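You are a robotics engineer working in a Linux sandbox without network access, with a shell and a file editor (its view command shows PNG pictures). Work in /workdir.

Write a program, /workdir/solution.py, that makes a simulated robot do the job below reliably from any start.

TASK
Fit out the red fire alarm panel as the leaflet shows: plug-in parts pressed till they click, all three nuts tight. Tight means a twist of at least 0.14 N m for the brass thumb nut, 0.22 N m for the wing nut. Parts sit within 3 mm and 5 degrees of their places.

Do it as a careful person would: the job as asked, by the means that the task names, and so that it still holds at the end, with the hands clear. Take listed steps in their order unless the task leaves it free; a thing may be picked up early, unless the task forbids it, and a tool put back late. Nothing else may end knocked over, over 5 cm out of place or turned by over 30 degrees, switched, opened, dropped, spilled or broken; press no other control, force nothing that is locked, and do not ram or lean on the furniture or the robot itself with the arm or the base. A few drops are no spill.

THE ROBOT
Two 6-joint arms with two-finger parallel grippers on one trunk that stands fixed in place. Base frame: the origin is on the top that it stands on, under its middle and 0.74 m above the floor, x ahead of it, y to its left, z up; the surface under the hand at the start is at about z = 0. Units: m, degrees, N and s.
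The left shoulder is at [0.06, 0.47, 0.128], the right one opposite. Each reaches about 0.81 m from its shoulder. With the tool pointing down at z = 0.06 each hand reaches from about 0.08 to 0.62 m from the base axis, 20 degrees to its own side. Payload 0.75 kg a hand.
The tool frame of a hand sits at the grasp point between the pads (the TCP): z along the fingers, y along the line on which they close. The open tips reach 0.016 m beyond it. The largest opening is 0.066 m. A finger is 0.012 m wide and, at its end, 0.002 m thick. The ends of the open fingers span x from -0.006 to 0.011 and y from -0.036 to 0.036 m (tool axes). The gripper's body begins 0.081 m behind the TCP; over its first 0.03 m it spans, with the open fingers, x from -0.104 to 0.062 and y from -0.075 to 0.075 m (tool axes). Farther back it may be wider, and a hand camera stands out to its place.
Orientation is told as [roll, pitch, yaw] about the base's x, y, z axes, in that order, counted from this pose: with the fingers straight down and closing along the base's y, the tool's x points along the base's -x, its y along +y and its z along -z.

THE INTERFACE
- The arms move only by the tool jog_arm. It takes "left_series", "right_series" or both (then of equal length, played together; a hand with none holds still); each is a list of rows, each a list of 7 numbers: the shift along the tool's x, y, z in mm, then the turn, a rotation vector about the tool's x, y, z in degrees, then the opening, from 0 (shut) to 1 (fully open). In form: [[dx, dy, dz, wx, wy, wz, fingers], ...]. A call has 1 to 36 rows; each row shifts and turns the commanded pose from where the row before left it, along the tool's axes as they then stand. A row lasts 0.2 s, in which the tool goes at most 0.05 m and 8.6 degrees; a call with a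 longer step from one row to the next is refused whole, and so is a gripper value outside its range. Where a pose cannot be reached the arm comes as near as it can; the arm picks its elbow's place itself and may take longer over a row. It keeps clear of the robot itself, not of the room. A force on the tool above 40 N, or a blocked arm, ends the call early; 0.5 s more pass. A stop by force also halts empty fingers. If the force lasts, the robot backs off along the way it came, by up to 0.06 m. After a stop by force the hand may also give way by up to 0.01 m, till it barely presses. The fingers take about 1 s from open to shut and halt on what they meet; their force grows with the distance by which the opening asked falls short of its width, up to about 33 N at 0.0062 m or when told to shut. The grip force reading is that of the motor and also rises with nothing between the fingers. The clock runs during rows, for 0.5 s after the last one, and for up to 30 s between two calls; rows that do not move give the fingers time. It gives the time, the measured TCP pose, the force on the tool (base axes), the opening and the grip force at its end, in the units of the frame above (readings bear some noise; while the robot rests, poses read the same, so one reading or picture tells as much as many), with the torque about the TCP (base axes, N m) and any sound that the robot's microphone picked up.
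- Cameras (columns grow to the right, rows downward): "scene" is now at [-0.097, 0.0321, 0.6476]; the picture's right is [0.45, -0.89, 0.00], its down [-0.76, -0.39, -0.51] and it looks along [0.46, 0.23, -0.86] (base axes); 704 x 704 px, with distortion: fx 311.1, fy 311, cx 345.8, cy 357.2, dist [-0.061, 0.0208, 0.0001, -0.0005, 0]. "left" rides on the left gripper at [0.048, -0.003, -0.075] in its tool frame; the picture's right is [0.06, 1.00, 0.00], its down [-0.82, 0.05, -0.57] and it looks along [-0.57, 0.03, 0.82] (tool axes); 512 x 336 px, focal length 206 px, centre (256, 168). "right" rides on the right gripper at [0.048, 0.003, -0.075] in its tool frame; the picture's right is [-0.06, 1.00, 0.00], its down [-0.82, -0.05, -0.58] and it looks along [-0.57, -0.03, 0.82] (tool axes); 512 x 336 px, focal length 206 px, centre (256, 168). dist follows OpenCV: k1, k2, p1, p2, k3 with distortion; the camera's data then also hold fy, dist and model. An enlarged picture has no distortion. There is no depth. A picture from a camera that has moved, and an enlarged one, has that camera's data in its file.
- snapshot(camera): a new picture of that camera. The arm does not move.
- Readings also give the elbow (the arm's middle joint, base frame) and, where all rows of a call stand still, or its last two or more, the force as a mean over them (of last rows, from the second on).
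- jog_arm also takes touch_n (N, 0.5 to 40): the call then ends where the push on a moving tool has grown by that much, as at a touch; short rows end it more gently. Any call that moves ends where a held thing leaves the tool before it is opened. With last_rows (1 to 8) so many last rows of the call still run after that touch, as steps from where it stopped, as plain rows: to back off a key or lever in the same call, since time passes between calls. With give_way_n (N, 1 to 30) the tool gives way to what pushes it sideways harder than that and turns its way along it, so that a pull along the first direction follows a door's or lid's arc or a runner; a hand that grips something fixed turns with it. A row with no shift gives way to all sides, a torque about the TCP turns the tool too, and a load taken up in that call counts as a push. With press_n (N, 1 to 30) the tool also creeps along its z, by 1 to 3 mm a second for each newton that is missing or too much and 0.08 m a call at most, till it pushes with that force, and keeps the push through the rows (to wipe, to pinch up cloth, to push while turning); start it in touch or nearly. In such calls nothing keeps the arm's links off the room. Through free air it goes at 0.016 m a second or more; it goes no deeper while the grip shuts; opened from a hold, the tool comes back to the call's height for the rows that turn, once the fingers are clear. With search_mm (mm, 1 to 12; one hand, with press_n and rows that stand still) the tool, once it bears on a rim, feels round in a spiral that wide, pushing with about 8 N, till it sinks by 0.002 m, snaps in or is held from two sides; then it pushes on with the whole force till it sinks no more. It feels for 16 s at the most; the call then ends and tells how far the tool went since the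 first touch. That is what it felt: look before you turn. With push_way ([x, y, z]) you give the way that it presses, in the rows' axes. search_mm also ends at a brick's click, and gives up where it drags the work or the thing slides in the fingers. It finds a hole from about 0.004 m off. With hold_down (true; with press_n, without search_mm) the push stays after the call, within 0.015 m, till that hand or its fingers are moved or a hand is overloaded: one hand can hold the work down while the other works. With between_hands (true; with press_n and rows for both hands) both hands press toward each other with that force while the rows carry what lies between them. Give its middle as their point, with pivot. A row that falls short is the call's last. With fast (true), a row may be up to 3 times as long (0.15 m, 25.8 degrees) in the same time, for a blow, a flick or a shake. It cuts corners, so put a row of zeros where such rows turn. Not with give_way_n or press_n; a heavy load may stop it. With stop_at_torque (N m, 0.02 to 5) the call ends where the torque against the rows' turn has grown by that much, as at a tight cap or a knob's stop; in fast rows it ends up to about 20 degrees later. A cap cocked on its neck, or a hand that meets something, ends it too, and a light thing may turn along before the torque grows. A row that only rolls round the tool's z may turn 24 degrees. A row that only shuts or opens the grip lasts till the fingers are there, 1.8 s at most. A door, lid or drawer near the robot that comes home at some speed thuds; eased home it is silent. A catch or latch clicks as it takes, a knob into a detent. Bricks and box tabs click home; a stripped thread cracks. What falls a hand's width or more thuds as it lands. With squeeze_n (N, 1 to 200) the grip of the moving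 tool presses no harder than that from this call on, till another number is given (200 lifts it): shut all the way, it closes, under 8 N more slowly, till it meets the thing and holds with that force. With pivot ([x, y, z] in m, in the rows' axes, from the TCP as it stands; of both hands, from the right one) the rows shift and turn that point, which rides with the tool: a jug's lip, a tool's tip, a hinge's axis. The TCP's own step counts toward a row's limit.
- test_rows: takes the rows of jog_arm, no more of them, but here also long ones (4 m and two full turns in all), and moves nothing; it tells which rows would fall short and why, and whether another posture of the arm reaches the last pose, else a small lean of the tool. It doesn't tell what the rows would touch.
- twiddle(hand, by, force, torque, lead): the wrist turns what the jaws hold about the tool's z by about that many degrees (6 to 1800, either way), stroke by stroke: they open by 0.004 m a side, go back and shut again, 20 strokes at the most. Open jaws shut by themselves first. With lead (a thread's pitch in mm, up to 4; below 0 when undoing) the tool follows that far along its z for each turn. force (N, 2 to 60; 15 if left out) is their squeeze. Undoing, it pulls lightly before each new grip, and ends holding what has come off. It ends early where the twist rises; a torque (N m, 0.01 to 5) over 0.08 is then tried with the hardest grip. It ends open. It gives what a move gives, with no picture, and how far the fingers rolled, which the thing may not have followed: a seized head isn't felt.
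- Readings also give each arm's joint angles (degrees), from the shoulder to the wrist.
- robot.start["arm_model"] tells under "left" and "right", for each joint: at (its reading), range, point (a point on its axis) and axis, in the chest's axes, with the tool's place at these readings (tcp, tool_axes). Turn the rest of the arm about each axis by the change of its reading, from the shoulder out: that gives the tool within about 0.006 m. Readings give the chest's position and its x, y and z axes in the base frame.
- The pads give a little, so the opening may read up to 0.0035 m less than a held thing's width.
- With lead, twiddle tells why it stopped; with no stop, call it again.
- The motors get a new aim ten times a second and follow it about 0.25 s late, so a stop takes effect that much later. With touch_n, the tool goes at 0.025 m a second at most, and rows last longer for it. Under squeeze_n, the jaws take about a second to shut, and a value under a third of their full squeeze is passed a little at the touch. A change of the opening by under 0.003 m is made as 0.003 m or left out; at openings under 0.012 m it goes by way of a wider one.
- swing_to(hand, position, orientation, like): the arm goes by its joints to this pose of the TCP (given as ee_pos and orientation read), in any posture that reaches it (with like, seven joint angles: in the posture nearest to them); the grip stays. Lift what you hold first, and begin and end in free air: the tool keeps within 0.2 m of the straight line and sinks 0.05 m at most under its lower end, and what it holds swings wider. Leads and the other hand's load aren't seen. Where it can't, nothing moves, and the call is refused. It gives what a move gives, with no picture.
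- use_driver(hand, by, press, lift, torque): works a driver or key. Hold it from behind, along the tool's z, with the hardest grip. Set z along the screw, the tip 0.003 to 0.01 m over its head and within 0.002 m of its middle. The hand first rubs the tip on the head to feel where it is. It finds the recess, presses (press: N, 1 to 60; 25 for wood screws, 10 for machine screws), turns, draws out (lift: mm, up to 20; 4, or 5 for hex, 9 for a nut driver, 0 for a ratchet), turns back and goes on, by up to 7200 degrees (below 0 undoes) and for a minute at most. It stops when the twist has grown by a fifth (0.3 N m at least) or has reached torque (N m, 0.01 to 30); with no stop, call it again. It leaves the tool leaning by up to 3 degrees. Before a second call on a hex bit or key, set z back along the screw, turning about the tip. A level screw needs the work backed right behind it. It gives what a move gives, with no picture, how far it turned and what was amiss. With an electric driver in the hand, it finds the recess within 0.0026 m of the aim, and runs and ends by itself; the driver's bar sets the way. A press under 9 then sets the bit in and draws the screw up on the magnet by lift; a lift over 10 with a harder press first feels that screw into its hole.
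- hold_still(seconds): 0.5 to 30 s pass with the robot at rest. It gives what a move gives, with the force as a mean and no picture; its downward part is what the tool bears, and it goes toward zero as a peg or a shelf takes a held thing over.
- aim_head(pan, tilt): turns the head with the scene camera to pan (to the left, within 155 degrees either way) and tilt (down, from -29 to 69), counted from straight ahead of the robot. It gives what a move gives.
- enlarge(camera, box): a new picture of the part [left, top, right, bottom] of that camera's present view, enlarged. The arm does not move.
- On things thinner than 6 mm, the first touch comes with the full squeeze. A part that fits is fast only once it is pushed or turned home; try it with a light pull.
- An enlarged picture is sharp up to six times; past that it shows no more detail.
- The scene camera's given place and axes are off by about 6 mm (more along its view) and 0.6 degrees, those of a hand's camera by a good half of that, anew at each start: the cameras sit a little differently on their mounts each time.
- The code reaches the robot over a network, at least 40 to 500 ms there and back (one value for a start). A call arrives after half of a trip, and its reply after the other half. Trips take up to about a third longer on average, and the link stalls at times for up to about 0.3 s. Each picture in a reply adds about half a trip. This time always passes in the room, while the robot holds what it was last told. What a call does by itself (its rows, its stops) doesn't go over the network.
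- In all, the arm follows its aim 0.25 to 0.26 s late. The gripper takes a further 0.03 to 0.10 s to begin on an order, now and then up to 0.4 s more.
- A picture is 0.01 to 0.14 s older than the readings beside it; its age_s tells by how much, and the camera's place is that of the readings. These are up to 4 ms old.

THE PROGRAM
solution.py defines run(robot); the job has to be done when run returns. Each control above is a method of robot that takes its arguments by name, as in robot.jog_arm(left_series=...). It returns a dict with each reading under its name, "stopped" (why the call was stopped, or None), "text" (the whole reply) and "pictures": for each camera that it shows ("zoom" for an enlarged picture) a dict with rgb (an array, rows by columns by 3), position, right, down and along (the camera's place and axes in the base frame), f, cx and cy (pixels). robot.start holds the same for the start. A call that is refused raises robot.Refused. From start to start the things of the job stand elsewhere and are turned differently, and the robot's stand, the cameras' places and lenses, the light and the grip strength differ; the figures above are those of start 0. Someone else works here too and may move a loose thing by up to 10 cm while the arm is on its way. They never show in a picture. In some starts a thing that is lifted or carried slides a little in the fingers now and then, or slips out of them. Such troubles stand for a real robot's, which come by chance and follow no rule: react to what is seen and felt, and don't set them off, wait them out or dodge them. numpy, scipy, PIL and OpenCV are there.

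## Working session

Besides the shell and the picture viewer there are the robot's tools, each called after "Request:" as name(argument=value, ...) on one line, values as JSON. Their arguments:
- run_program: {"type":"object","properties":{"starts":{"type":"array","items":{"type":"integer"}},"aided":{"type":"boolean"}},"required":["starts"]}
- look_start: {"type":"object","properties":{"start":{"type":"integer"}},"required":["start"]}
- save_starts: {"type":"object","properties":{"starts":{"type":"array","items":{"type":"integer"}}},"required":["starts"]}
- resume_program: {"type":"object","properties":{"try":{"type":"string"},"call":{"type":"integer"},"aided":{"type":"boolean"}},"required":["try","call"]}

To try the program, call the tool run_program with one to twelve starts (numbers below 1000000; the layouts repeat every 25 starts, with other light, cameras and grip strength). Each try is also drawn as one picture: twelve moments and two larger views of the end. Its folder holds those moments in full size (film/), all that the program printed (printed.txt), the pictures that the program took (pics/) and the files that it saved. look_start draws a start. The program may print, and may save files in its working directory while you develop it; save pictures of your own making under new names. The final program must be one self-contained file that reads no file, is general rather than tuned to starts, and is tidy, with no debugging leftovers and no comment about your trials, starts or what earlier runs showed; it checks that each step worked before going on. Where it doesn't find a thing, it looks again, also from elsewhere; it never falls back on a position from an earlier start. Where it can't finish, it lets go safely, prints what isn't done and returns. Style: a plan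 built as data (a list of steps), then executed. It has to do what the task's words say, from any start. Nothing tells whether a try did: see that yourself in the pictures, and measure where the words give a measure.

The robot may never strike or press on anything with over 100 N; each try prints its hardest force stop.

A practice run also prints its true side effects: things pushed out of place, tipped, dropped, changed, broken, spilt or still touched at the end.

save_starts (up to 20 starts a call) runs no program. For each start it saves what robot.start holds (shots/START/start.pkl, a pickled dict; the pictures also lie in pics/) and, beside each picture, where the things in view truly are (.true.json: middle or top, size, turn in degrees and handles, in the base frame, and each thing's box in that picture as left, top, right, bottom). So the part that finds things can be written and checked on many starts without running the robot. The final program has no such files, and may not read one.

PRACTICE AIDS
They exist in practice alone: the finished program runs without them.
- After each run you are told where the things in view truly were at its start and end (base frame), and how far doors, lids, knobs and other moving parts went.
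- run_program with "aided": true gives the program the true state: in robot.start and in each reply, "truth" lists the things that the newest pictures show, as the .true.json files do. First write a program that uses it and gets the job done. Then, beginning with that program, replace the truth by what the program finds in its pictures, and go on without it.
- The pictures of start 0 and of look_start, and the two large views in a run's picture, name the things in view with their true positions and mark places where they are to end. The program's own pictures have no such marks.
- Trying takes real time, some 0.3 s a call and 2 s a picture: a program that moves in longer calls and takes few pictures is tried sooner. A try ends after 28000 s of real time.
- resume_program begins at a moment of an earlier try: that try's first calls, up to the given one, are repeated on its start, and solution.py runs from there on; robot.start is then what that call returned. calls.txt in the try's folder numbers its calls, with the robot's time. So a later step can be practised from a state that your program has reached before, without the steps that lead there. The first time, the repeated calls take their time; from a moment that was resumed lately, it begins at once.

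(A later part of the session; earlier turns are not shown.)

```bash
cd /workdir && cat src/f_arm.py src/g_calibration.py src/h_clearance.py
```

```text
# ---------------------------------------------------------------------------
# The arms: soft joints with friction, whose readings are corrected by a calibration.
# ---------------------------------------------------------------------------

FULL_OPENING = 0.066
FRICTION = np.array([0.12, 0.88, 0.35, 0.12, 0.2, 0.13]) * DEG    # a moving joint trails its aim by this
GIVE = np.array([0.4, 0.42, 0.27, 0.7, 0.8, 3.5]) * DEG           # and by this for each N m of load
LEAST_TURN = np.array([0.02, 0.04, 0.03, 0.05, 0.05, 0.12]) * DEG
COST_OF_TURNING_BACK = np.array([0.3, 8, 1.5, 0.5, 0.5, 0.1])
ROW_LIMITS = np.array([0.0495, 8.5 * DEG])
MOST_ROWS = 36


class Trouble(Exception):
    """A step that did not work out."""


def zoom_box(pixel, half_height, width, height):
    """The part of a picture round a pixel, of the picture's own shape."""
    half = np.array([width / height, 1]) * np.clip(half_height, height / 12, height / 2)
    middle = np.clip(pixel, half, np.array([width, height]) - half)
    return [float(v) for v in (*(middle - half), *(middle + half))]


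class Arm:
    ERRORS = np.r_[[5 * MM] * 3, [0.4 * DEG] * 2, [1 * DEG] * 3, [3 * DEG] * 3, [3.5 * MM] * 3, [0.35 * DEG] * 3]

    def __init__(self, robot, side):
        start = robot.start
        self.robot, self.side = robot, side
        self.given_shoulder = pose(np.add(start["chest position"], start["arm_model"][side]["point"][1]))
        self.lens = start["pictures"][side]
        self.bias, self.strain, self.burden, self.sounds = np.zeros(6), 0.0, 0.0, []
        self.take(start)
        self.given_mount = inverse(self.read) @ camera_pose(self.lens)
        self.set_errors(np.zeros(len(self.ERRORS)))
        self.aim, self.aim_known, self.jaws = self.read, False, self.opening

    def set_errors(self, errors):
        """Shift and lean of the shoulder, zeros of the joints, shift and turn of the camera's mount."""
        self.errors = errors
        self.shoulder = nudged(self.given_shoulder, np.r_[errors[:5], 0])
        self.zeros = errors[5:11]
        self.mount = nudged(self.given_mount, errors[11:])

    def camera(self, reading):
        return tool_pose(self.shoulder, reading + self.zeros) @ self.mount

    def error_rates(self, reading, point):
        """The step that each error gives to a thing at this point which is fixed to the camera."""
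        q = reading + self.zeros
        tool = tool_pose(self.shoulder, q)
        joints = joint_rates(self.shoulder, q)
        joints[:3] += np.cross(joints[3:].T, point - tool[:3, 3]).T
        mount = lever(point - (tool @ self.mount)[:3, 3]) @ np.kron(np.eye(2), tool[:3, :3])
        return np.c_[lever(point - self.shoulder[:3, 3])[:, :5], joints, mount]

    @property
    def joints(self):
        return self.reading + self.zeros

    @property
    def tool(self):
        return tool_pose(self.shoulder, self.joints)

    def take(self, reply):
        axes = Rotation.from_euler("xyz", reply[self.side + "_orientation"], degrees=True).as_matrix() @ TOOL_DOWN
        self.set_read(pose(reply[self.side + "_ee_pos"], axes))
        self.opening = reply[self.side + "_opening"]
        self.force = np.array(reply.get(self.side + "_mean force", reply[self.side + "_force"]))
        self.torque = np.array(reply[self.side + "_ft_torque"])
        self.sounds += [str(value) for key, value in reply.items() if "sound" in key]
        self.reply, self.lens_to_read = reply, None

    def set_read(self, T):
        self.read, self.reading = T, joint_angles(self.given_shoulder, T)

    def sag(self, q):
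        """How far above a joint its aim lies when friction plays no part."""
        forearm = math.sin(q[1] + q[2])
        own = np.array([0, -0.75 * forearm - 1.2 * math.sin(q[1] + 0.2), -0.36 * forearm, 0, 0, 0]) * DEG
        return own + self.bias + (GIVE * joint_rates(self.shoulder, q)[2] * self.burden if self.burden else 0)

    def slack(self):
        return joint_angles(self.given_shoulder, self.aim) - self.reading - self.sag(self.reading) - self.strain

    def guess_aim(self):
        """After a call that moved the commanded pose by itself, works that pose out from the force."""
        rates = joint_rates(self.given_shoulder, self.reading)
        at_wrist = rates[:3] + np.cross(rates[3:].T, -WRIST_TO_TOOL * self.read[:3, 2]).T
        loads = np.r_[(at_wrist.T @ (self.force + self.burden * UP))[:3], (rates[3:].T @ self.torque)[3:]]
        self.aim = tool_pose(self.given_shoulder, self.reading + self.sag(self.reading) - GIVE * loads)
        self.aim_known, self.strain = False, 0.0

    def swing(self, q):
        """Goes to these joints through free air, after which the commanded pose is known exactly."""
        aim = tool_pose(self.given_shoulder, q - self.zeros + self.sag(q))
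        angles = Rotation.from_matrix(aim[:3, :3] @ TOOL_DOWN).as_euler("xyz", degrees=True)
        like = np.insert(q * ((-1, 1, 1, -1, 1, -1) if self.side == "left" else 1) / DEG, 2, 0)
        try:
            self.take(self.robot.swing_to(hand=self.side, position=aim[:3, 3].tolist(), orientation=angles.tolist(),
                                          like=like.tolist()))
        except self.robot.Refused as refusal:
            raise Trouble(f"the {self.side} arm cannot swing: {refusal}") from None
        self.aim, self.aim_known, self.strain = aim, True, 0.0
        if self.reply["stopped"]:
            self.guess_aim()

    def send(self, rows, **options):
        self.take(self.robot.jog_arm(**{self.side + "_series": rows}, **options))
        if self.reply["stopped"] or any("out of reach" in key for key in self.reply):
            self.guess_aim()
            return False
        return True

    def row(self, step=(0,) * 6):
        return [*map(float, step), float(np.clip(self.jaws / FULL_OPENING, 0, 1))]

    def grip(self, jaws, **options):
        self.jaws = jaws
        self.send([self.row()] * 2, **options)

    def follow(self, path, push=None, learn=True, rest=1):
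        """Takes the joints through a list of angles, one to a row, making up for friction and sag.

        push lists a force for each row which the tool is to exert there. Tells whether all rows ran."""
        start, slack = self.reading, self.slack()
        here, aim, rows, travel = start, self.aim, [], np.zeros(6)
        for i, q in enumerate(path):
            step = q - self.zeros - here
            step = step * (np.abs(step) > LEAST_TURN)
            here, travel = here + step, np.where(step * travel < 0, 0, travel) + step
            slack = np.where(step != 0, np.sign(step) * FRICTION, slack)
            strain = 0 if push is None else GIVE * (joint_rates(self.shoulder, q)[:3].T @ push[i])
            change = difference(tool_pose(self.given_shoulder, here + self.sag(here) + slack + strain), aim)
            count = max(1, math.ceil(max(np.linalg.norm(change.reshape(2, 3), axis=1) / ROW_LIMITS)))
            for _ in range(count):
                local = (change.reshape(2, 3) @ aim[:3, :3]) / count
                rows.append(self.row([*local[0] / MM, *local[1] / DEG]))
                aim = aim @ pose(local[0], rotation(local[1]))
        rows += [self.row()] * rest
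        if not all(self.send(rows[i:i + MOST_ROWS]) for i in range(0, len(rows), MOST_ROWS)):
            return False
        self.aim, self.strain = aim, strain
        if learn and push is None:
            slid = (np.abs(travel) > 0.7 * DEG) | ((self.reading - start) * np.sign(travel) > 0.1 * DEG)
            found = self.slack()
            excess = np.where(slid, found - slack, found - np.clip(found, -FRICTION, FRICTION))
            self.bias = np.clip(self.bias + (0.6 if norm(change[:3]) < 6 * MM else 0.3) * excess, -DEG, DEG)
        return True

    def steer(self, goal, point=None):
        """The joints for a small move; those with much friction turn back only where the others can't do it."""
        tool, slack = self.tool, self.slack()
        frame = lever(np.zeros(3) if point is None else point - tool[:3, 3])
        frame = frame / np.array([0.2 * MM, 0.2 * MM, 0.7 * MM, 0.35 * DEG, 0.35 * DEG, 0.25 * DEG])[:, None]
        rates, miss = frame @ joint_rates(self.shoulder, self.joints), frame @ difference(goal, tool)
        choices = []
        for free in itertools.product((1,), (0, 1), (0, 1), (0, 1), (0, 1), (1,)):
            step = np.linalg.lstsq(rates * free, miss, rcond=1e-6)[0] * free
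            choices.append((norm(rates @ step - miss) ** 2 + COST_OF_TURNING_BACK @ (step * slack < 0), step))
        return self.joints + min(choices, key=lambda c: c[0])[1]

    def is_at(self, goal, within, point=None):
        """Whether the tool, or a point that rides with it, is so near sideways; in height and turn it may be farther."""
        miss = lever(np.zeros(3) if point is None else point - self.tool[:3, 3]) @ difference(goal, self.tool)
        return norm(miss[:2]) < within and abs(miss[2]) < 2 * within and norm(miss[3:]) < within * 1.6 * DEG / MM

    def go(self, path, **options):
        if not self.follow(path, **options):
            raise Trouble(f"the {self.side} arm was stopped: {self.reply['stopped']}")

    def settle(self, goal, within, point=None, tries=5, learn=True):
        for _ in range(tries):
            if self.is_at(goal, within, point):
                return True
            self.go([self.steer(goal, point)], rest=0, learn=learn)
        return self.is_at(goal, within, point)

    def line(self, goal, start=None, stride=0.025):
        """The joints along a straight move of the tool that slows at its end."""
        start = self.tool if start is None else start
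        step = difference(goal, start)
        length, left = max(norm(step[:3]), norm(step[3:]) * 0.2, 1e-6), [0.0]
        while left[-1] + min(stride, 2.5 * MM + 1.5 * left[-1]) < length:
            left.append(left[-1] + min(stride, 2.5 * MM + 1.5 * left[-1]))
        path = joint_angles(self.shoulder, np.array([nudged(start, step * (1 - d / length)) for d in left[::-1]]))
        if np.isnan(path).any():
            raise Trouble(f"out of the {self.side} arm's reach")
        return list(path)

    def slide(self, goal, stride=0.025, learn=True):
        self.go(self.line(goal, stride=stride), learn=learn)

    def press(self, goal, force, start=0.0):
        """Bears down towards a pose with a force that grows by a few newtons a row."""
        forces = np.linspace(start, force, 2 + int(abs(force - start) / 6))[1:]
        self.go([joint_angles(self.shoulder, goal)] * len(forces), push=[-f * UP for f in forces], rest=2)

    def sweep(self, goal, start=None):
        """The joints along a move in which they all turn evenly."""
        start = self.joints if start is None else start
        probes = [tool_pose(self.shoulder, start + t * (goal - start)) for t in np.linspace(0, 1, 7)]
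        steps = np.array([difference(a, b) for a, b in zip(probes[1:], probes)]).reshape(-1, 2, 3)
        count = max(1, math.ceil(6 * (np.linalg.norm(steps, axis=2) / ROW_LIMITS).max() / 0.93))
        return [start + (goal - start) * (i + 1) / count for i in range(count)]

    def look(self, point=None, radius=None, screens=()):
        """A picture from the hand's camera: the whole view, or so far round a point."""
        if point is None:
            picture = self.robot.snapshot(camera=self.side)["pictures"][self.side]
        else:
            wide = View(self.lens, self.camera(self.reading))
            box = zoom_box(wide.pixels(point), wide.f * radius / wide.depth(point), wide.width, wide.height)
            picture = self.robot.enlarge(camera=self.side, box=box)["pictures"]["zoom"]
        lens = camera_pose(picture)
        if self.lens_to_read is None:
            self.lens_to_read = inverse(lens) @ self.read
        self.set_read(lens @ self.lens_to_read)
        fingers = finger_screen(round(self.opening / MM))
        view = View(picture, self.camera(self.reading), [(fingers, self.tool), *screens])
        view.reading = self.reading
        return view


# ---------------------------------------------------------------------------
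# The head's camera, and the calibration of all three cameras on the case.
# ---------------------------------------------------------------------------

class Head:
    ERRORS = np.r_[[5 * MM, 5 * MM, 8 * MM], [0.6 * DEG] * 3]

    def __init__(self, robot):
        self.robot = robot
        self.errors = np.zeros(6)
        self.lens, self.facing = robot.start["pictures"]["scene"], None

    def set_errors(self, errors):
        self.errors = errors

    def camera(self, reading):
        return reading @ nudged(np.eye(4), self.errors)

    def error_rates(self, reading, point):
        return lever(point - self.camera(reading)[:3, 3]) @ np.kron(np.eye(2), reading[:3, :3])

    def face(self, pan, tilt=52):
        if self.facing != (pan, tilt):
            self.robot.aim_head(pan=pan, tilt=tilt)
            self.lens, self.facing = self.robot.snapshot(camera="scene")["pictures"]["scene"], (pan, tilt)

    def look(self, point, radius):
        """An enlarged picture of what lies so far round a point."""
        wide = View(self.lens, self.camera(camera_pose(self.lens)))
        flat = (wide.pixels(point) - wide.centre) / wide.f
        k1, k2 = (*self.lens.get("dist", ()), 0, 0)[:2]
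        pixel = wide.centre + wide.f * flat * (1 + k1 * (flat @ flat) + k2 * (flat @ flat) ** 2)
        box = zoom_box(pixel, wide.f * radius / wide.depth(point), wide.width, wide.height)
        picture = self.robot.enlarge(camera="scene", box=box)["pictures"]["zoom"]
        view = View(picture, self.camera(camera_pose(picture)))
        view.reading = camera_pose(picture)
        return view

    def survey(self):
        """Pictures that cover the bench."""
        views = []
        for pan, columns in ((45, (0.66, 0.38)), (5, (0.12, -0.12)), (-30, (-0.38,))):
            self.face(pan)
            views += [self.look(np.array([x, y, 0]), 0.22) for y in columns for x in (0.16, 0.48)]
        return views


class Calibration:
    """Finds the errors of the cameras' given poses, and the place of the case, from fits of case and fingers."""

    SLOP = np.r_[[0.15 * MM] * 3, [0.04 * DEG] * 3]

    def __init__(self, eyes, case):
        self.eyes, self.case, self.sightings = eyes, case, []
        ends = np.cumsum([3] + [len(eye.ERRORS) for eye in eyes])
        self.columns = {eye: slice(a, b) for eye, a, b in zip(eyes, ends, ends[1:])}
        self.prior = 1 / np.concatenate([[0.05, 0.05, 0.1]] + [eye.ERRORS for eye in eyes]) ** 2
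        self.covariance = np.diag(1 / self.prior)

    def rates(self, eye, reading, point, of_fingers=False):
        J = np.zeros((6, len(self.prior)))
        J[:, self.columns[eye]] = eye.error_rates(reading, point)
        if of_fingers:
            J[:, :self.columns[eye].stop - 6] = 0
        else:
            J[(0, 1, 5), (0, 1, 2)] = -1
        return J

    def spread(self, eye, reading, point):
        """How far off the case may seem to be from a posture, as a covariance."""
        J = self.rates(eye, reading, point)
        return J @ self.covariance @ J.T

    def add(self, eye, view, fit, of_fingers=False):
        axes = np.kron(np.eye(2), view.T[:3, :3])
        noise = 9 * np.linalg.inv(fit.stiffness + doubt(0.1, 1.0)) + np.diag(self.SLOP ** 2)
        self.sightings.append((eye, view.reading, inverse(view.T) @ fit.T, axes.T @ np.linalg.inv(noise) @ axes, of_fingers))

    def solve(self):
        for _ in range(4):
            errors = np.concatenate([np.zeros(3)] + [eye.errors for eye in self.eyes])
            normal, pull = np.diag(self.prior), -self.prior * errors
            for eye, reading, seen, weight, of_fingers in self.sightings:
                camera = eye.camera(reading)
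                axes = np.kron(np.eye(2), camera[:3, :3])
                miss = difference(camera @ seen, camera @ inverse(eye.mount) if of_fingers else self.case)
                weight = axes @ weight @ axes.T
                weight = weight / math.sqrt(1 + miss @ weight @ miss / 20)
                J = self.rates(eye, reading, (camera @ seen)[:3, 3], of_fingers)
                normal, pull = normal + J.T @ weight @ J, pull - J.T @ weight @ miss
            self.covariance = np.linalg.inv(normal)
            step = self.covariance @ pull
            self.case = nudged(self.case, np.r_[step[:2], 0, 0, 0, step[2]])
            for eye in self.eyes:
                eye.set_errors(eye.errors + step[self.columns[eye]])

    def sight_case(self, eye, view, shape):
        """Fits the case in a view, looking as widely as the errors still allow, and learns from it."""
        view.T = eye.camera(view.reading)
        spread = self.spread(eye, view.reading, self.case[:3, 3]) + np.diag(np.r_[[MM] * 3, [0.3 * DEG] * 3] ** 2)
        sizes = 3 * np.sqrt(np.diag(spread))
        turns = np.linspace(-sizes[5], sizes[5], 1 + 2 * min(6, int(sizes[5] / (1.5 * DEG))))
        starts = search(view, shape, [self.case @ turn(z=a) for a in turns], min(max(sizes[:2]), 0.06), grain=2 * MM)
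        fits = [refine([view], shape, T, np.linalg.inv(9 * spread), spreads=(4, 2.5, 1.5, 0.9), guess=self.case)
                for _, T in starts[:2 if sizes[0] > 8 * MM else 1]]
        fit = max(fits, key=lambda f: f.score, default=Fit(self.case))
        if fit.score > 0.42 and fit.count > 120:
            self.add(eye, view, fit)
            self.solve()
        return fit

    def sight_fingers(self, arm, views, openings):
        """Fits the fingers in views at several openings, which gives the camera's place on the hand."""
        shapes = [Shape(finger_solids(opening / MM), 1.0) for opening in openings]
        for view in views:
            view.T, view.reading, view.screens = arm.camera(arm.reading), arm.reading, []
        stiffness = doubt(4 * MM, 0.3 * DEG, arm.tool)
        starts = [arm.tool @ shift(*d) for d in itertools.product((-4 * MM, 0, 4 * MM), repeat=3) if sum(map(bool, d)) < 2]
        fit = max((refine(views, shapes, T, stiffness, spreads=(9, 5, 2.5, 1.2), guess=arm.tool) for T in starts),
                  key=lambda f: f.score)
        if fit.score > 0.4:
            self.add(arm, views[0], fit, of_fingers=True)
            self.solve()
        return fit

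    def best_postures(self, arm, postures, count):
        """Picks those that tell most about the arm's errors."""
        covariance, chosen, here = self.covariance.copy(), [], arm.joints
        noise = np.r_[[0.3 * MM] * 3, [0.15 * DEG] * 3]
        rates = [self.rates(arm, q - arm.zeros, self.case[:3, 3]) / noise[:, None]
                 * (0.25 / norm(arm.camera(q - arm.zeros)[:3, 3] - self.case[:3, 3])) ** 1.5 for q in postures]
        for _ in range(count):
            gains = [np.linalg.slogdet(np.eye(6) + J @ covariance @ J.T)[1] - 0.3 * np.abs(q - here).max()
                     for q, J in zip(postures, rates)]
            best = int(np.argmax(gains))
            J, here = rates.pop(best), postures.pop(best)
            covariance -= covariance @ J.T @ np.linalg.solve(np.eye(6) + J @ covariance @ J.T, J @ covariance)
            chosen.append(here)
        return chosen


# ---------------------------------------------------------------------------
# Clearance. A block is a row of numbers: middle, half size, and a 3 x 3 matrix of axes.
# ---------------------------------------------------------------------------

FAR_ENOUGH = 12 * MM
PAD_MIDDLE, TIP = 4.3 * MM, 16 * MM


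def blocks(T, boxes):
    """Boxes carried by one or many poses."""
    T = T[..., None, :, :]
    middles = (T[..., :3, :3] @ boxes[..., :3, None])[..., 0] + T[..., :3, 3]
    return np.concatenate([middles, np.broadcast_to(boxes[..., 3:], middles.shape),
                           np.broadcast_to(T[..., :3, :3].reshape(*T.shape[:-2], 9), (*middles.shape[:-1], 9))], -1)


@functools.lru_cache(maxsize=None)
def hand_boxes(narrow, wide):
    """The room that the hand needs while its fingers move between two openings, given in millimetres."""
    rows = [(-40, 40, -80, 80, -78, -115), (28, 70, -18, 18, -64, -104), (-120, -36, -28, 28, -100, -169),
            (-45, 45, -50, 50, -112, -245)]
    for side in (-1, 1):
        for near, far in itertools.pairwise((0, 3, 8, 15, 25, 37, 50)):
            rows.append((-0.6 - 0.346 * far, 9.6 + 0.198 * far, side * (narrow / 2 + 0.095 * near),
                         side * (wide / 2 + 1.9 + 0.44 * far), 16 - near, 16 - far))
        rows.append((-26, 33, side * (narrow / 2 + 4), side * (wide / 2 + 32), -34, -81))
    return spans(rows)


def extents(group):
    return (np.abs(group[..., 6:].reshape(*group.shape[:-1], 3, 3)) @ group[..., 3:6, None])[..., 0]


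def gaps(a, b):
    """The distance between the blocks of each pair, or somewhat less; below nothing where they overlap."""
    axes = a[:, 6:].reshape(-1, 3, 3).transpose(0, 2, 1)
    R, t = axes @ b[:, 6:].reshape(-1, 3, 3), axes @ (b[:, :3] - a[:, :3])[..., None]
    size, ha, hb = np.abs(R), a[:, 3:6, None], b[:, None, 3:6]
    i, j = [1, 2, 0], [2, 0, 1]
    of_a = np.abs(t) - ha - (size * hb).sum(2, keepdims=True)
    of_b = np.abs((t * R).sum(1, keepdims=True)) - hb - (size * ha).sum(1, keepdims=True)
    of_both = (np.abs(t[:, j] * R[:, i] - t[:, i] * R[:, j]) - ha[:, i] * size[:, j] - ha[:, j] * size[:, i]
               - hb[..., i] * size[..., j] - hb[..., j] * size[..., i])
    of_both = np.where(size < 0.999, of_both / np.sqrt(np.maximum(1 - R ** 2, 1e-3)), -1.0)
    return np.maximum.reduce([g.max((1, 2)) for g in (of_a, of_b, of_both)])


def clearance(moving, fixed):
    """For each set of moving blocks, the least distance from the fixed ones, counted up to FAR_ENOUGH."""
    least = np.full(len(moving), FAR_ENOUGH)
    reach, size = extents(moving) + FAR_ENOUGH, extents(fixed)
    low, high = moving[..., :3] - reach, moving[..., :3] + reach
    for block, below, above in zip(fixed, fixed[:, :3] - size, fixed[:, :3] + size):
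        if len(moving) and (low.min((0, 1)) < above).all() and (high.max((0, 1)) > below).all():
            which, piece = np.nonzero(((low < above) & (high > below)).all(2))
            np.minimum.at(least, which, gaps(moving[which, piece], np.broadcast_to(block, (len(which), len(block)))))
    return least


def corners_of(group):
    signs = np.array(list(itertools.product((-1, 1), repeat=3)))
    return group[:, None, :3] + (signs * group[:, None, 3:6]) @ group[:, 6:].reshape(-1, 3, 3).transpose(0, 2, 1)
```

```bash
cd /workdir && cat src/i_survey.py
```

```text
# ---------------------------------------------------------------------------
# Finding things: pictures are laid onto a map of the bench, on which colour and edges tell where to look closer.
# ---------------------------------------------------------------------------

SUPPORTS, FACING_ROBOT = (MAT, REST, CASE, BOARD), (LEAFLET, NEIGHBOUR)
WORKPLACE_HALF_WIDTH = 0.57
ROBOT_BLOCKS = blocks(np.eye(4), spans([span(5, 0, 100, 100, 0, 15), span(-20, 0, 100, 66, 0, 250)]
                                       + [span(60, y, *size) for y in (-470, 470)
                                          for size in ((204, 130, 0, 12), (130, 204, 0, 12), (124, 124, 0, 100))]))


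class Thing:
    """One thing on the bench. T is its pose, or None while that is not known."""

    def __init__(self, kind):
        self.kind, self.T = kind, None
        self.way_up_known, self.examined, self.fitted = False, False, False
        self.holder, self.grasp, self.width, self.not_at = None, None, 0, []

    @property
    def middle(self):
        return apply(self.T, self.kind.middle)

    @property
    def body(self):
        return self.kind.shape, self.T

    @property
    def blocks(self):
        return blocks(self.T, self.kind.hull)


def placed(things):
    return [thing for thing in things if thing.T is not None and not thing.holder]


def bodies_near(things, point, reach=0.07):
    return [t.body for t in placed(things) if norm(t.middle - point) < reach + norm(t.kind.size) / 2]


def ground_at(things, point):
    """The height of what a loose part at this spot would lie on."""
    levels = [0.0]
    for thing in placed(things):
        if thing.kind in SUPPORTS and (np.abs(apply(inverse(thing.T), point)[:2]) < thing.kind.hull[0, 3:5]).all():
            levels.append(thing.T[2, 3] + 2 * thing.kind.hull[0, 5])
    return max(levels)


class Survey:
    CELL, LEVEL, CORNER, CELLS = 1.5 * MM, 0.01, np.array([-0.02, -0.64]), (489, 999)
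    GOOD, SURE = 0.33, 0.52

    def __init__(self, views, things):
        self.views, self.things = views, things
        self.points = self.point(np.moveaxis(np.indices(self.CELLS, np.float32), 0, -1))
        self.source, margin = np.full(self.CELLS, -1, np.int8), np.zeros(self.CELLS, np.float32)
        tones = np.zeros((*self.CELLS, 3), np.float32)
        for i, view in enumerate(views):
            pixels = view.pixels(self.points)
            inside = np.minimum(pixels, np.array([view.width, view.height]) - 1 - pixels).min(2)
            better = (inside > margin) & (view.depth(self.points) > 0.03)
            tones[better], margin[better], self.source[better] = view.sample(view.tones, pixels)[better], inside[better], i
        self.seen = cv2.erode((self.source >= 0).astype(np.uint8), np.ones((5, 5))) > 0
        self.edges = edge_maps(tones, 0.012 + views[0].grain)
        bare = self.seen & ~self.covered(placed(things)) & (np.abs(self.points[..., 0] - 0.3) < 0.25)
        self.bench = np.median(tones[bare if bare.any() else self.seen], axis=0)
        self.tints = self.tint(tones)

    def point(self, cells):
        flat = self.CORNER.astype(np.float32) + np.float32(self.CELL) * cells
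        return np.concatenate([flat, np.full_like(flat[..., :1], self.LEVEL)], -1)

    def tint(self, tones):
        return (tones - self.bench) @ np.array([[1 / 3, 1, 0], [1 / 3, -1, 1], [1 / 3, 0, -1]], np.float32)

    def paint(self, outlines, filled):
        """The cells onto which the cameras see these sets of points."""
        result = np.zeros(self.CELLS, bool)
        for i, view in enumerate(self.views):
            mask, eye = np.zeros(self.CELLS, np.uint8), view.T[:3, 3]
            for points in outlines:
                flat = eye + (points - eye) * ((eye[2] - self.LEVEL) / np.maximum(eye[2] - points[:, 2:], 0.05))
                cells = np.rint((flat[:, :2] - self.CORNER) / self.CELL).astype(np.int32)
                if filled:
                    cv2.fillConvexPoly(mask, cv2.convexHull(cells[:, ::-1]), 1)
                else:
                    mask[tuple(cells[((cells >= 0) & (cells < self.CELLS)).all(1)].T)] = 1
            result |= (self.source == i) & (mask if filled else cv2.dilate(mask, np.ones((4, 4)))).astype(bool)
        return result

    def covered(self, things):
        return self.paint(corners_of(np.vstack([ROBOT_BLOCKS, *(thing.blocks for thing in things)])), True)

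    def enclosure(self, free):
        """How far each cell is ringed, at the distance of a small part's outline, by edges."""
        sides = []
        for k, edges in enumerate(self.edges):
            way = np.array([math.cos(k * math.pi / 8), math.sin(k * math.pi / 8)])

            def stroke(start, end):
                ends = (tuple(int(round(v)) for v in 11 + at) for at in (start, end))
                return cv2.line(np.zeros((23, 23), np.uint8), *ends, 1)

            along = stroke(3 * way[::-1] * (1, -1), 3 * way[::-1] * (-1, 1))[8:15, 8:15].astype(np.float32)
            edges = cv2.filter2D(edges * free, -1, along / along.sum())
            sides.append([cv2.dilate(edges, stroke(4 * sign * way, 10.5 * sign * way), borderValue=0) for sign in (-1, 1)])
        rings = [(sum(four) - np.maximum.reduce(four)) / 3 for four in (sides[k] + sides[k + 4] for k in range(4))]
        return cv2.GaussianBlur(np.maximum.reduce(rings), (0, 0), 2)

    def oddness(self, free):
        """How much each cell differs from the bench, or from the flat thing, that lies beneath it."""
        zones, result = np.zeros(self.CELLS, np.int8), np.zeros(self.CELLS, np.float32)
        for i, thing in enumerate((t for t in placed(self.things) if t.kind in SUPPORTS), 1):
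            zones[self.paint(corners_of(thing.blocks[:1]), True)] = i
        for i in np.unique(zones[free]):
            plain = zone = free & (zones == i)
            for limit in (0.3, 0.12, 0.12):
                share = cv2.blur(plain.astype(np.float32), (45, 45))[..., None] + 1e-4
                change = np.linalg.norm(self.tints - cv2.blur(self.tints * plain[..., None], (45, 45)) / share, axis=2)
                plain = zone & (change < limit)
            result[zone] = (change ** 4 / (change ** 4 + 0.11 ** 4))[zone]
        return result

    @staticmethod
    def likeness(kind, tints):
        leeway = np.array([kind.tint[3], *[0.06 + 0.17 * norm(kind.tint[1:3])] * 2], np.float32)
        return np.exp(-0.5 * (((tints - kind.tint[:3].astype(np.float32)) / leeway) ** 2).sum(-1))

    def cue(self, kind, free):
        """For each cell, how likely a thing of this kind is there, and for a flat one how it would be turned."""
        alike, texture = self.likeness(kind, self.tints), np.maximum.reduce(self.edges)
        if kind.size.max() < CARD.size.max():
            unlined = ~self.paint([apply(t.T, t.kind.shape.points) for t in placed(self.things) if t.kind in SUPPORTS], False)
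            odd = np.abs(cv2.GaussianBlur(alike * self.oddness(free & unlined), (0, 0), 6))
            return np.sqrt(odd) * (self.enclosure(free & unlined) + 0.01) * free, None
        if kind in (SUPPLY, DISPLAY, BATTERY, CARD):
            marks = np.sqrt(alike) * texture if kind in (SUPPLY, DISPLAY) else alike
            return cv2.GaussianBlur(marks * free, (0, 0), kind.size.max() / 5 / self.CELL) * free, None
        marks = np.where(free, texture if kind is LEAFLET else np.sqrt(alike), 0.3 * (kind is REST))
        coarse = cv2.resize(marks, None, fx=1 / 3, fy=1 / 3, interpolation=cv2.INTER_AREA)
        half = kind.size[:2] * (1, 2.8 if kind is LEAFLET else 1) / 2
        reach = int(norm(half + 0.02) / self.CELL / 3)
        grid = np.moveaxis(np.indices((2 * reach + 1,) * 2) - reach, 0, -1) * 3 * self.CELL
        yaws, matches = (np.arange(-98, -81, 4) if kind in FACING_ROBOT else np.arange(0, 180, 4)) * DEG, []
        for yaw in yaws:
            beyond = (np.abs(grid @ turn(z=yaw)[:2, :2]) - half).max(2)
            template = (beyond < 0) - 1.0 * ((beyond > 0) & (beyond < 0.02))
            matches.append(cv2.filter2D(coarse, -1, template.astype(np.float32), borderType=cv2.BORDER_CONSTANT))
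        return tuple(cv2.resize(m, self.CELLS[::-1], interpolation=cv2.INTER_NEAREST)
                     for m in (np.max(matches, 0), yaws[np.argmax(matches, 0)]))

    def best_views(self, point):
        return sorted(self.views, key=lambda v: -np.min([p := v.pixels(point), (v.width, v.height) - p]))

    def settle(self, kind, T, others):
        """Fits a thing from a rough pose; its score counts edges and colour."""
        radius = norm(kind.size) / 2
        views = self.best_views(apply(T, kind.middle))[:1 if radius < 0.1 else 2]
        tips = 4 * DEG if kind is BOARD or radius < 0.045 else 0.4 * DEG
        stiffness = doubt((0.01, 0.01, 6 * MM if kind is BOARD else 1.5 * MM), (tips, tips, 0.2))
        fit = refine(views, kind.shape, T, stiffness, others, (4, 2.2, 1.3) if radius < 0.06 else (9, 5, 2.5, 1.3))
        spots = apply(fit.T, kind.middle + kind.size * np.random.default_rng(0).uniform(-0.45, 0.45, (150, 3)))
        pixels = views[0].pixels(spots)
        pixels = pixels[views[0].inside(pixels)]
        pixels = pixels[views[0].cast(pixels, [(kind.shape, fit.T), *others])[1] == 0]
        alike = self.likeness(kind, self.tint(views[0].sample(views[0].tones, pixels))) if len(pixels) > 20 else [0]
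        fit.score *= min(1.0, float(np.percentile(alike, 75)) / 0.5) ** 0.5
        return fit

    def locate(self, kind, spot, view, rests, yaw=None):
        """The best fit of a thing near a spot of the map, lying in any of these ways."""
        others = [] if kind is CASE else bodies_near(self.things, spot)
        radius, poses = norm(kind.size) / 2, []
        for rest in rests:
            ground = 8 * MM if kind is BOARD else 0 if yaw is not None else ground_at(self.things, spot)
            height = apply(kind.resting(rest, 0, 0, ground), kind.middle)[2]
            x, y, _ = view.on_level(view.pixels(spot), min(height, 0.015) if kind in SUPPORTS else height)
            whole = 360 / max(kind.turns if abs(rest[2, 2]) > 0.9 else 1, 2 if kind.marked or kind in FACING_ROBOT else 1)
            if yaw is None:
                yaws = np.arange(0, whole, 15 if radius < 0.03 else 10) * DEG
            else:
                yaws = yaw + np.add.outer(np.arange(0, whole, 180), (-3, 0, 3)).ravel() * DEG
            poses += [kind.resting(turn(z=a) @ rest, x, y, ground) for a in yaws]
        reach = min(12 * MM + 0.3 * radius, 0.03)
        starts = search(view, kind.shape, poses, reach, others, max(0.9 * MM, radius / 40), keep=4 if yaw is None else 2)
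        starts = [T for score, T in starts if score > 0.8 * starts[0][0]]
        if kind is BOARD:
            starts = [T @ turn(y=a * DEG) for T in starts[:1] for a in (0, 7, -7)] + starts[1:]
        return max((self.settle(kind, T, others) for T in starts), key=lambda f: f.score, default=Fit(None))

    def confirm(self, thing):
        """Checks that a thing is still about where it was; forgets its place if it is not."""
        kind, view, T, thing.T = thing.kind, self.best_views(thing.middle)[0], thing.T, None
        others = [] if kind in SUPPORTS else bodies_near(self.things, T[:3, 3])
        starts = search(view, kind.shape, [T], 5 * MM + 0.06 * kind.size.max(), others, 1.2 * MM, keep=1)
        fit = self.settle(kind, starts[0][1], others) if starts else Fit(None)
        if fit.score > self.GOOD:
            thing.T = fit.T

    def spots(self, kind, anywhere):
        """Where to look for a thing of this kind, the likeliest first: (point, view, yaw)."""
        beneath = () if kind in SUPPORTS else SUPPORTS if anywhere else (MAT, REST)
        free = self.seen & ~self.covered([t for t in placed(self.things) if t.kind not in beneath])
        for centre in [t for t in placed(self.things) if t.kind in (CASE, LEAFLET) and kind is not NEIGHBOUR][-1:]:
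            free &= np.abs(self.points[..., 1] - centre.T[1, 3]) < WORKPLACE_HALF_WIDTH
        cue, yaws = self.cue(kind, free)
        apart = int(np.clip(0.3 * kind.size.max(), 0.012, 0.035) / self.CELL)
        if yaws is None:
            cue = cue * (cue == cv2.dilate(cue, np.ones((apart, apart))))
        while cue.max() > 0:
            cell = np.unravel_index(cue.argmax(), cue.shape)
            cv2.circle(cue, (int(cell[1]), int(cell[0])), apart, 0, -1)
            yield self.points[cell].astype(float), self.views[self.source[cell]], None if yaws is None else yaws[cell]

    def find(self, thing, least_score, anywhere=False):
        """Looks for a thing where and how it mostly lies, or else in every way."""
        kind, best = thing.kind, Fit(None, least_score)
        enough = 0.44 if kind in (*SUPPORTS, NEIGHBOUR) else self.SURE
        rests = kind.rests if anywhere or kind in (THUMB_NUT, WING_NUT) else kind.rests[:1]
        self.log = []
        for spot, view, yaw in itertools.islice(self.spots(kind, anywhere), 9 if anywhere else 5):
            fit = self.locate(kind, spot, view, rests, yaw)
            self.log.append(round(float(fit.score), 2))
            taken = [t.middle for t in placed(self.things) if t.kind not in SUPPORTS] + thing.not_at
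            if fit.score > best.score and all(norm(p - apply(fit.T, kind.middle)) > 0.014 for p in taken):
                best = fit
            if best.T is not None and best.score > enough:
                break
        thing.T, thing.way_up_known, thing.examined = best.T, not kind.marked, False
```

```bash
cd /workdir && cat src/j_planning.py
```

```text
# ---------------------------------------------------------------------------
# Planning: which hand takes a thing how, and where it is set down for a new grasp if one will not do.
# ---------------------------------------------------------------------------

ROOM_BLOCKS = blocks(np.eye(4), spans([(-500, 1000, -1500, 1500, -100, 0), (735, 1000, -1500, 1500, 0, 1000)]))
EASY_LOW, EASY_HIGH = np.array([[-170, -100, 27, -85, 15, -168], [170, 68.5, 148, 85, 120, 168]]) * DEG
EASE = np.array([10, 6, 25, 35, 20, 25]) * DEG
MOST_TILT = 50 * DEG
HOVER = 0.04
SPARE_OPENING = 7
COST_OF_SETTING_DOWN = 3.0
NUTS = (THUMB_NUT, WING_NUT)
NUT_AXIS = 1.2 * MM


def obstacles(things):
    return np.vstack([ROOM_BLOCKS, ROBOT_BLOCKS, *(thing.blocks for thing in placed(things))])


def opening_for(width):
    """How far the fingers open, in millimetres, to take or leave something so wide."""
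    return min(max(width + SPARE_OPENING, 13), FULL_OPENING / MM)


def tilts(tools):
    return np.arccos(np.clip(-tools[..., 2, 2], -1, 1))


def squared(T):
    """The turn that keeps a thing's lowest face down, and level."""
    axis = np.abs(T[2, :3]).argmax()
    up, across = np.sign(T[2, axis]) * np.eye(3)[axis], np.eye(3)[axis - 2]
    return pose(axes=np.array([across, np.cross(up, across), up]))


def posture_cost(q):
    room = np.nan_to_num(np.minimum(q - EASY_LOW, EASY_HIGH - q), nan=-1)
    return np.where((room > 0).all(-1), (np.maximum(1 - room / EASE, 0) ** 2).sum(-1), np.inf)


def reach_cost(arm, tools):
    """How ill these poses, and those above them, suit an arm."""
    return sum(posture_cost(joint_angles(arm.shoulder, shift(z=z) @ tools)) for z in (0, HOVER)) + (tilts(tools) / MOST_TILT) ** 2


def crowding_cost(tools, widths, fixed, least=0.5 * MM, rises=(0, 0.015, HOVER)):
    """How near the hand comes to other things on its way down to these poses."""
    gap = np.zeros(len(tools))
    for width in np.unique(widths):
        boxes = hand_boxes(width, opening_for(width))
        gap[widths == width] = np.min([clearance(blocks(shift(z=z) @ tools[widths == width], boxes), fixed) for z in rises], 0)
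    return np.where(gap > least, 2.5 * np.maximum(1 - gap / (5 * MM), 0) ** 2 + 0.5 * (1 - gap / FAR_ENOUGH), np.inf)


@functools.lru_cache(maxsize=None)
def grasps_of(kind):
    """The tool's poses in a thing's own frame, the widths gripped there, and the cost of each grasp."""
    rows = []
    for axis, width, spots in kind.grips:
        for spot, angle, flip, depth in itertools.product(spots, range(0, 360, 15), (1, -1)[:2 if kind.turns == 1 or axis == 2 else 1],
                                                          (2.5, -0.5)):
            y = flip * np.eye(3)[axis]
            z = rotation(y * angle * DEG) @ np.eye(3)[axis - 1]
            tool = pose(np.multiply(spot, MM), np.c_[np.cross(y, z), y, z])
            tool = tool @ shift(-NUT_AXIS if kind in NUTS else -PAD_MIDDLE, 0, depth * MM - TIP)
            rows.append((tool, width, 0.3 * (depth < 0) + 1.5 * norm(spot[:2]) * MM / kind.size.max()))
    tools, widths, costs = map(np.array, zip(*rows))
    own = blocks(np.eye(4), kind.hull)
    free = np.array([clearance(blocks(tool[None], hand_boxes(w + 1, opening_for(w))), own)[0] > 0 for tool, w in zip(tools, widths)])
    return tools[free], widths[free], costs[free]


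def clear_spots(things, kind):
    """Spots where a thing can be set down, within reach of both hands and of each."""
    grid = np.array(list(itertools.product(np.arange(0.08, 0.5, 0.02), np.arange(-0.4, 0.41, 0.02), [0])))
    radius, fixed = norm(kind.size[:2]) / 2 + 4 * MM, obstacles(things)
    grid[:, 2] = [ground_at(things, point) for point in grid]
    probes = np.array([pose(point) for point in grid])
    rim = np.array(circle(0, 0, 2 * radius, 0, 8))
    level = [point[2] < 8 * MM and all(abs(ground_at(things, point + p) - point[2]) < MM for p in rim) for point in grid]
    cost = np.where(level, 0.0, np.inf)
    for weight, spare, low in ((np.inf, 0, 2), (2, 15, 8), (1, 35, 15), (0.5, 80, 45)):
        side = 2 * (radius / MM + spare)
        cost += np.where(clearance(blocks(probes, spans([span(0, 0, side, side, low, 150)])), fixed) > 0, 0, weight)
    spots = []
    for wish in ((0.17, 0), (0.2, 0), (0.22, 0.15), (0.22, -0.15)):
        best = np.argmin(cost + np.linalg.norm((grid[:, :2] - wish) * (5, 20), axis=1))
        spots += [grid[best]] * bool(np.isfinite(cost[best]))
        cost[np.linalg.norm(grid - grid[best], axis=1) < 0.05] = np.inf
    return spots


class Route:
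    """The cheapest chain of grasps that takes a thing from where it is to its seat."""

    def __init__(self, arms, things, thing, seat, tilt_cost, shunned=()):
        self.arms, self.thing, self.kind, self.shunned = arms, thing, thing.kind, shunned
        self.others = [t for t in things if t is not thing]
        self.fixed = obstacles(self.others)
        self.tools, self.widths, self.own_cost = grasps_of(self.kind)
        if thing.holder:
            self.tools = np.vstack([inverse(thing.grasp)[None], self.tools])
            self.widths, self.own_cost = np.r_[thing.width, self.widths], np.r_[0, self.own_cost]
        self.held = np.arange(len(self.tools)) < bool(thing.holder)
        self.least_gaps = np.where(self.held, -1.5 * MM, 0.5 * MM)
        self.seat, self.stations, self.station_costs = seat, [], np.zeros((0, len(arms), len(self.tools)))
        tilt = tilts(self.tools)
        self.seat_costs = self.site_costs(seat)[0] + tilt_cost * (tilt / (45 * DEG)) ** 2
        if self.kind in NUTS:
            self.seat_costs[:, (tilt > 6 * DEG) | (np.linalg.norm((self.tools @ (0, 0, TIP, 1))[:, :2], axis=1) > 3.5 * MM)] = np.inf
        if thing.holder:
            self.first_costs = np.full_like(self.seat_costs, np.inf)
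            self.first_costs[arms.index(thing.holder), 0] = 0
        else:
            lying = shift(z=max(0, ground_at(self.others, thing.middle) - apply(thing.T, self.kind.corners)[:, 2].min())) @ thing.T
            self.first_costs, variants = self.site_costs(lying, as_found=True)
        self.solve()
        if self.cost > COST_OF_SETTING_DOWN + 1 + self.first_costs.min():
            self.add_stations()
        self.arm, self.width = arms[self.first[0]], self.widths[self.first[1]]
        if not thing.holder:
            self.grasp = inverse(self.kind.likenesses[variants[self.first]] @ self.tools[self.first[1]])

    def site_costs(self, T, as_found=False):
        """The cost of each grasp for each arm at a pose of the thing, and which of its likenesses that is for."""
        tools = (T @ self.kind.likenesses)[:, None] @ self.tools
        costs = np.full((len(self.arms), *tools.shape[:2]), np.inf)
        upright = tilts(tools) < MOST_TILT + 8 * DEG * self.held
        for cost, arm in zip(costs, self.arms):
            cost[upright] = reach_cost(arm, tools[upright])
            if as_found:
                cost[upright] += 0.15 * np.nan_to_num(np.abs(joint_angles(arm.shoulder, tools[upright]) - arm.joints)).max(1)
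            for shunned_arm, tool in self.shunned:
                cost += 2.0 * (shunned_arm is arm) * (np.abs(tools - tool)[..., :3, :] * (1, 1, 1, 10) < 0.35).all((-1, -2))
        usable = np.isfinite(costs).any(0)
        grasp = np.nonzero(usable)[1]
        costs[:, usable] += crowding_cost(tools[usable], self.widths[grasp], self.fixed, self.least_gaps[grasp])
        return costs.min(1) + self.own_cost, costs.argmin(1)

    def add_stations(self):
        """Adds places to set the thing down; those that the route uses are then weighed with the things round them."""
        kind, tables, spots = self.kind, [], clear_spots(self.others, self.kind)
        now = squared(self.thing.T)
        for rest in [UPRIGHT] + [now] * int(now[2, 2] < 0.5) + [ON_FRONT] * int(now[2, 2] < -0.5):
            lying = kind.resting(rest, 0, 0, 0)
            tools = (lying @ kind.likenesses)[:, None] @ self.tools
            variant, grasp = np.nonzero(tilts(tools) < MOST_TILT + 8 * DEG * self.held)
            low = crowding_cost(tools[variant, grasp], self.widths[grasp], ROOM_BLOCKS[:1], self.least_gaps[grasp], (0,))
            variant, grasp, low = (a[np.isfinite(low)] for a in (variant, grasp, low))
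            for spot, yaw in itertools.product(spots, range(0, 360 // (kind.turns if rest is UPRIGHT else 1), 30)):
                place = pose(spot) @ turn(z=yaw * DEG)
                table = np.full(self.seat_costs.shape, np.inf)
                for row, arm in zip(table, self.arms):
                    np.minimum.at(row, grasp, reach_cost(arm, place @ tools[variant, grasp]) + low)
                self.stations.append(place @ lying)
                tables.append(table + self.own_cost)
        self.station_costs, weighed = np.array(tables).reshape(-1, *self.seat_costs.shape), set()
        for _ in range(40):
            unweighed = set(self.solve()) - weighed
            if not unweighed:
                break
            for i in unweighed:
                self.station_costs[i] = self.site_costs(self.stations[i])[0]
            weighed |= unweighed

    def solve(self):
        """Works back from the seat; gives the numbers of the stations on the best route."""
        holding, levels = self.seat_costs, []
        for _ in range(2 if self.stations else 0):
            onward = (self.station_costs + holding).reshape(len(self.stations), -1)
            via = self.station_costs + (onward.min(1) + COST_OF_SETTING_DOWN)[:, None, None]
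            levels.append((np.where(via.min(0) < self.seat_costs, via.argmin(0), -1), onward.argmin(1)))
            holding = np.minimum(self.seat_costs, via.min(0))
        total = self.first_costs + holding
        self.cost, self.first = total.min(), np.unravel_index(total.argmin(), total.shape)
        state, used, self.states = self.first, [], [self.first]
        for choice, onward in reversed(levels):
            if choice[state] < 0:
                break
            used.append(choice[state])
            state = np.unravel_index(onward[used[-1]], total.shape)
            self.states.append(state)
        self.station = self.stations[used[0]] if used else None
        return used

    def next_pose(self):
        """Where the held thing goes next, turned as suits the hand best."""
        T = self.seat if self.station is None else self.station
        return T @ self.kind.likenesses[self.site_costs(T)[1][self.first]]


def viewpoint(arm, thing, others, near):
    """A pose of the tool, not far from some joints, from which its camera sees a thing's telling faces aslant."""
    tools = []
    for yaw, pitch, slant, away in itertools.product(range(0, 360, 15), (-45, -25, 0, 25), (18, 38), (0.15, 0.2)):
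        R = turn(z=yaw * DEG) @ turn(y=pitch * DEG) @ pose(axes=TOOL_DOWN)
        sight = np.array([-math.sin(slant * DEG), 0, math.cos(slant * DEG)])
        tools.append(pose(thing.middle) @ R @ pose(-arm.mount[:3, 3] - (away + thing.kind.size.max() / 3) * sight))
    tools = np.array(tools)
    eyes, q = (tools @ arm.mount)[:, :3, 3], joint_angles(arm.shoulder, tools)
    sights = unit(thing.middle - eyes)
    telling = np.abs(sights @ thing.T[:3, thing.kind.turns:3] if thing.kind.marked and thing.kind.turns < 3 else sights[:, 2:]).min(1)
    cost = posture_cost(q) + 0.3 * np.nan_to_num(np.abs(q - near)).max(1) + 8 * np.linalg.norm(eyes - thing.middle, axis=1)
    cost += 8 * np.maximum(0.55 - telling, 0) + 3 * np.abs(sights[:, 2] + 0.8)
    roomy = hand_boxes(0, 66) + np.r_[0, 0, 0, [0.01] * 3]
    order = np.argsort(cost)[:min(60, np.isfinite(cost).sum())]
    order = order[clearance(blocks(tools[order], roomy), obstacles([thing, *others])) > 6 * MM][:15]
    if not len(order):
        raise Trouble(f"the {thing.kind.name} cannot be looked at")
    spots = apply(thing.T, thing.kind.middle + 0.35 * thing.kind.size * list(itertools.product((-1, 0, 1), repeat=3)))
    for i in order:
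        view = View(arm.lens, tools[i] @ arm.mount)
        cost[i] += 6 * np.mean(view.cast(view.pixels(spots), bodies_near(others, thing.middle))[0] < view.depth(spots))
    return tools[order[cost[order].argmin()]]


def travel_path(arm, goal, fixed, load=None):
    """Joints that take the hand, and the blocks that it carries, clear of everything to the goal."""
    width = round(arm.jaws / MM)
    own = blocks(np.eye(4), hand_boxes(min(width, round(arm.opening / MM)), max(width, round(arm.opening / MM))))
    own = own if load is None else np.vstack([own, load])

    def carried(q):
        T = tool_pose(arm.shoulder, q)
        return np.c_[apply(T, own[:, :3]), own[:, 3:6] + FAR_ENOUGH, (T[:3, :3] @ own[:, 6:].reshape(-1, 3, 3)).reshape(-1, 9)]

    def ways_out(q):
        T, lowest = tool_pose(arm.shoulder, q), corners_of(carried(q))[..., 2].min()
        inward = unit((arm.shoulder[:3, 3] - T[:3, 3]) * (1, 1, 0))
        poses = [pose(back * inward + max(height - lowest, 0.01) * UP) @ T for height in (0.06, 0.1, 0.16) for back in (0, 0.03, 0.08)]
        above = [p for p in joint_angles(arm.shoulder, np.array(poses)) if np.isfinite(posture_cost(p))]
        above.append(q + np.array([0, -1, 0, 0, 1, 0]) * max(0.12 - lowest, 0.02) / 0.5)
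        return [[q], *([q, p] for p in above), *([q, p, np.r_[p[0], -5 * DEG, 100 * DEG, 0, 85 * DEG, p[5]]] for p in above)]

    @functools.lru_cache(maxsize=None)
    def tightness(a, b):
        a, b = np.array(a), np.array(b)
        samples = [a + t * (b - a) for t in np.linspace(0, 1, 2 + int(np.abs((b - a) * (20, 20, 15, 8, 8, 5)).max()))]
        gaps_along = clearance(np.array([carried(q) for q in samples]), fixed)
        return max(0.0, min(gaps_along[0], gaps_along[-1], 8 * MM) - gaps_along.min() - MM)

    def length(stops):
        return sum(0.15 + np.abs((b - a) * (1.5, 3, 2, 1, 1, 1)).max() for a, b in itertools.pairwise(stops))

    best, least = None, 8 * MM
    for stops in sorted((out + back[::-1] for out in ways_out(arm.joints) for back in ways_out(goal)), key=length):
        worst = max(tightness(tuple(a), tuple(b)) for a, b in itertools.pairwise(stops))
        if worst < least:
            best, least = stops, worst
        if least == 0:
            break
    if best is None:
        raise Trouble(f"no clear way for the {arm.side} arm")
    return [q for a, b in itertools.pairwise(best) for q in [*arm.sweep(b, a), b]]
```

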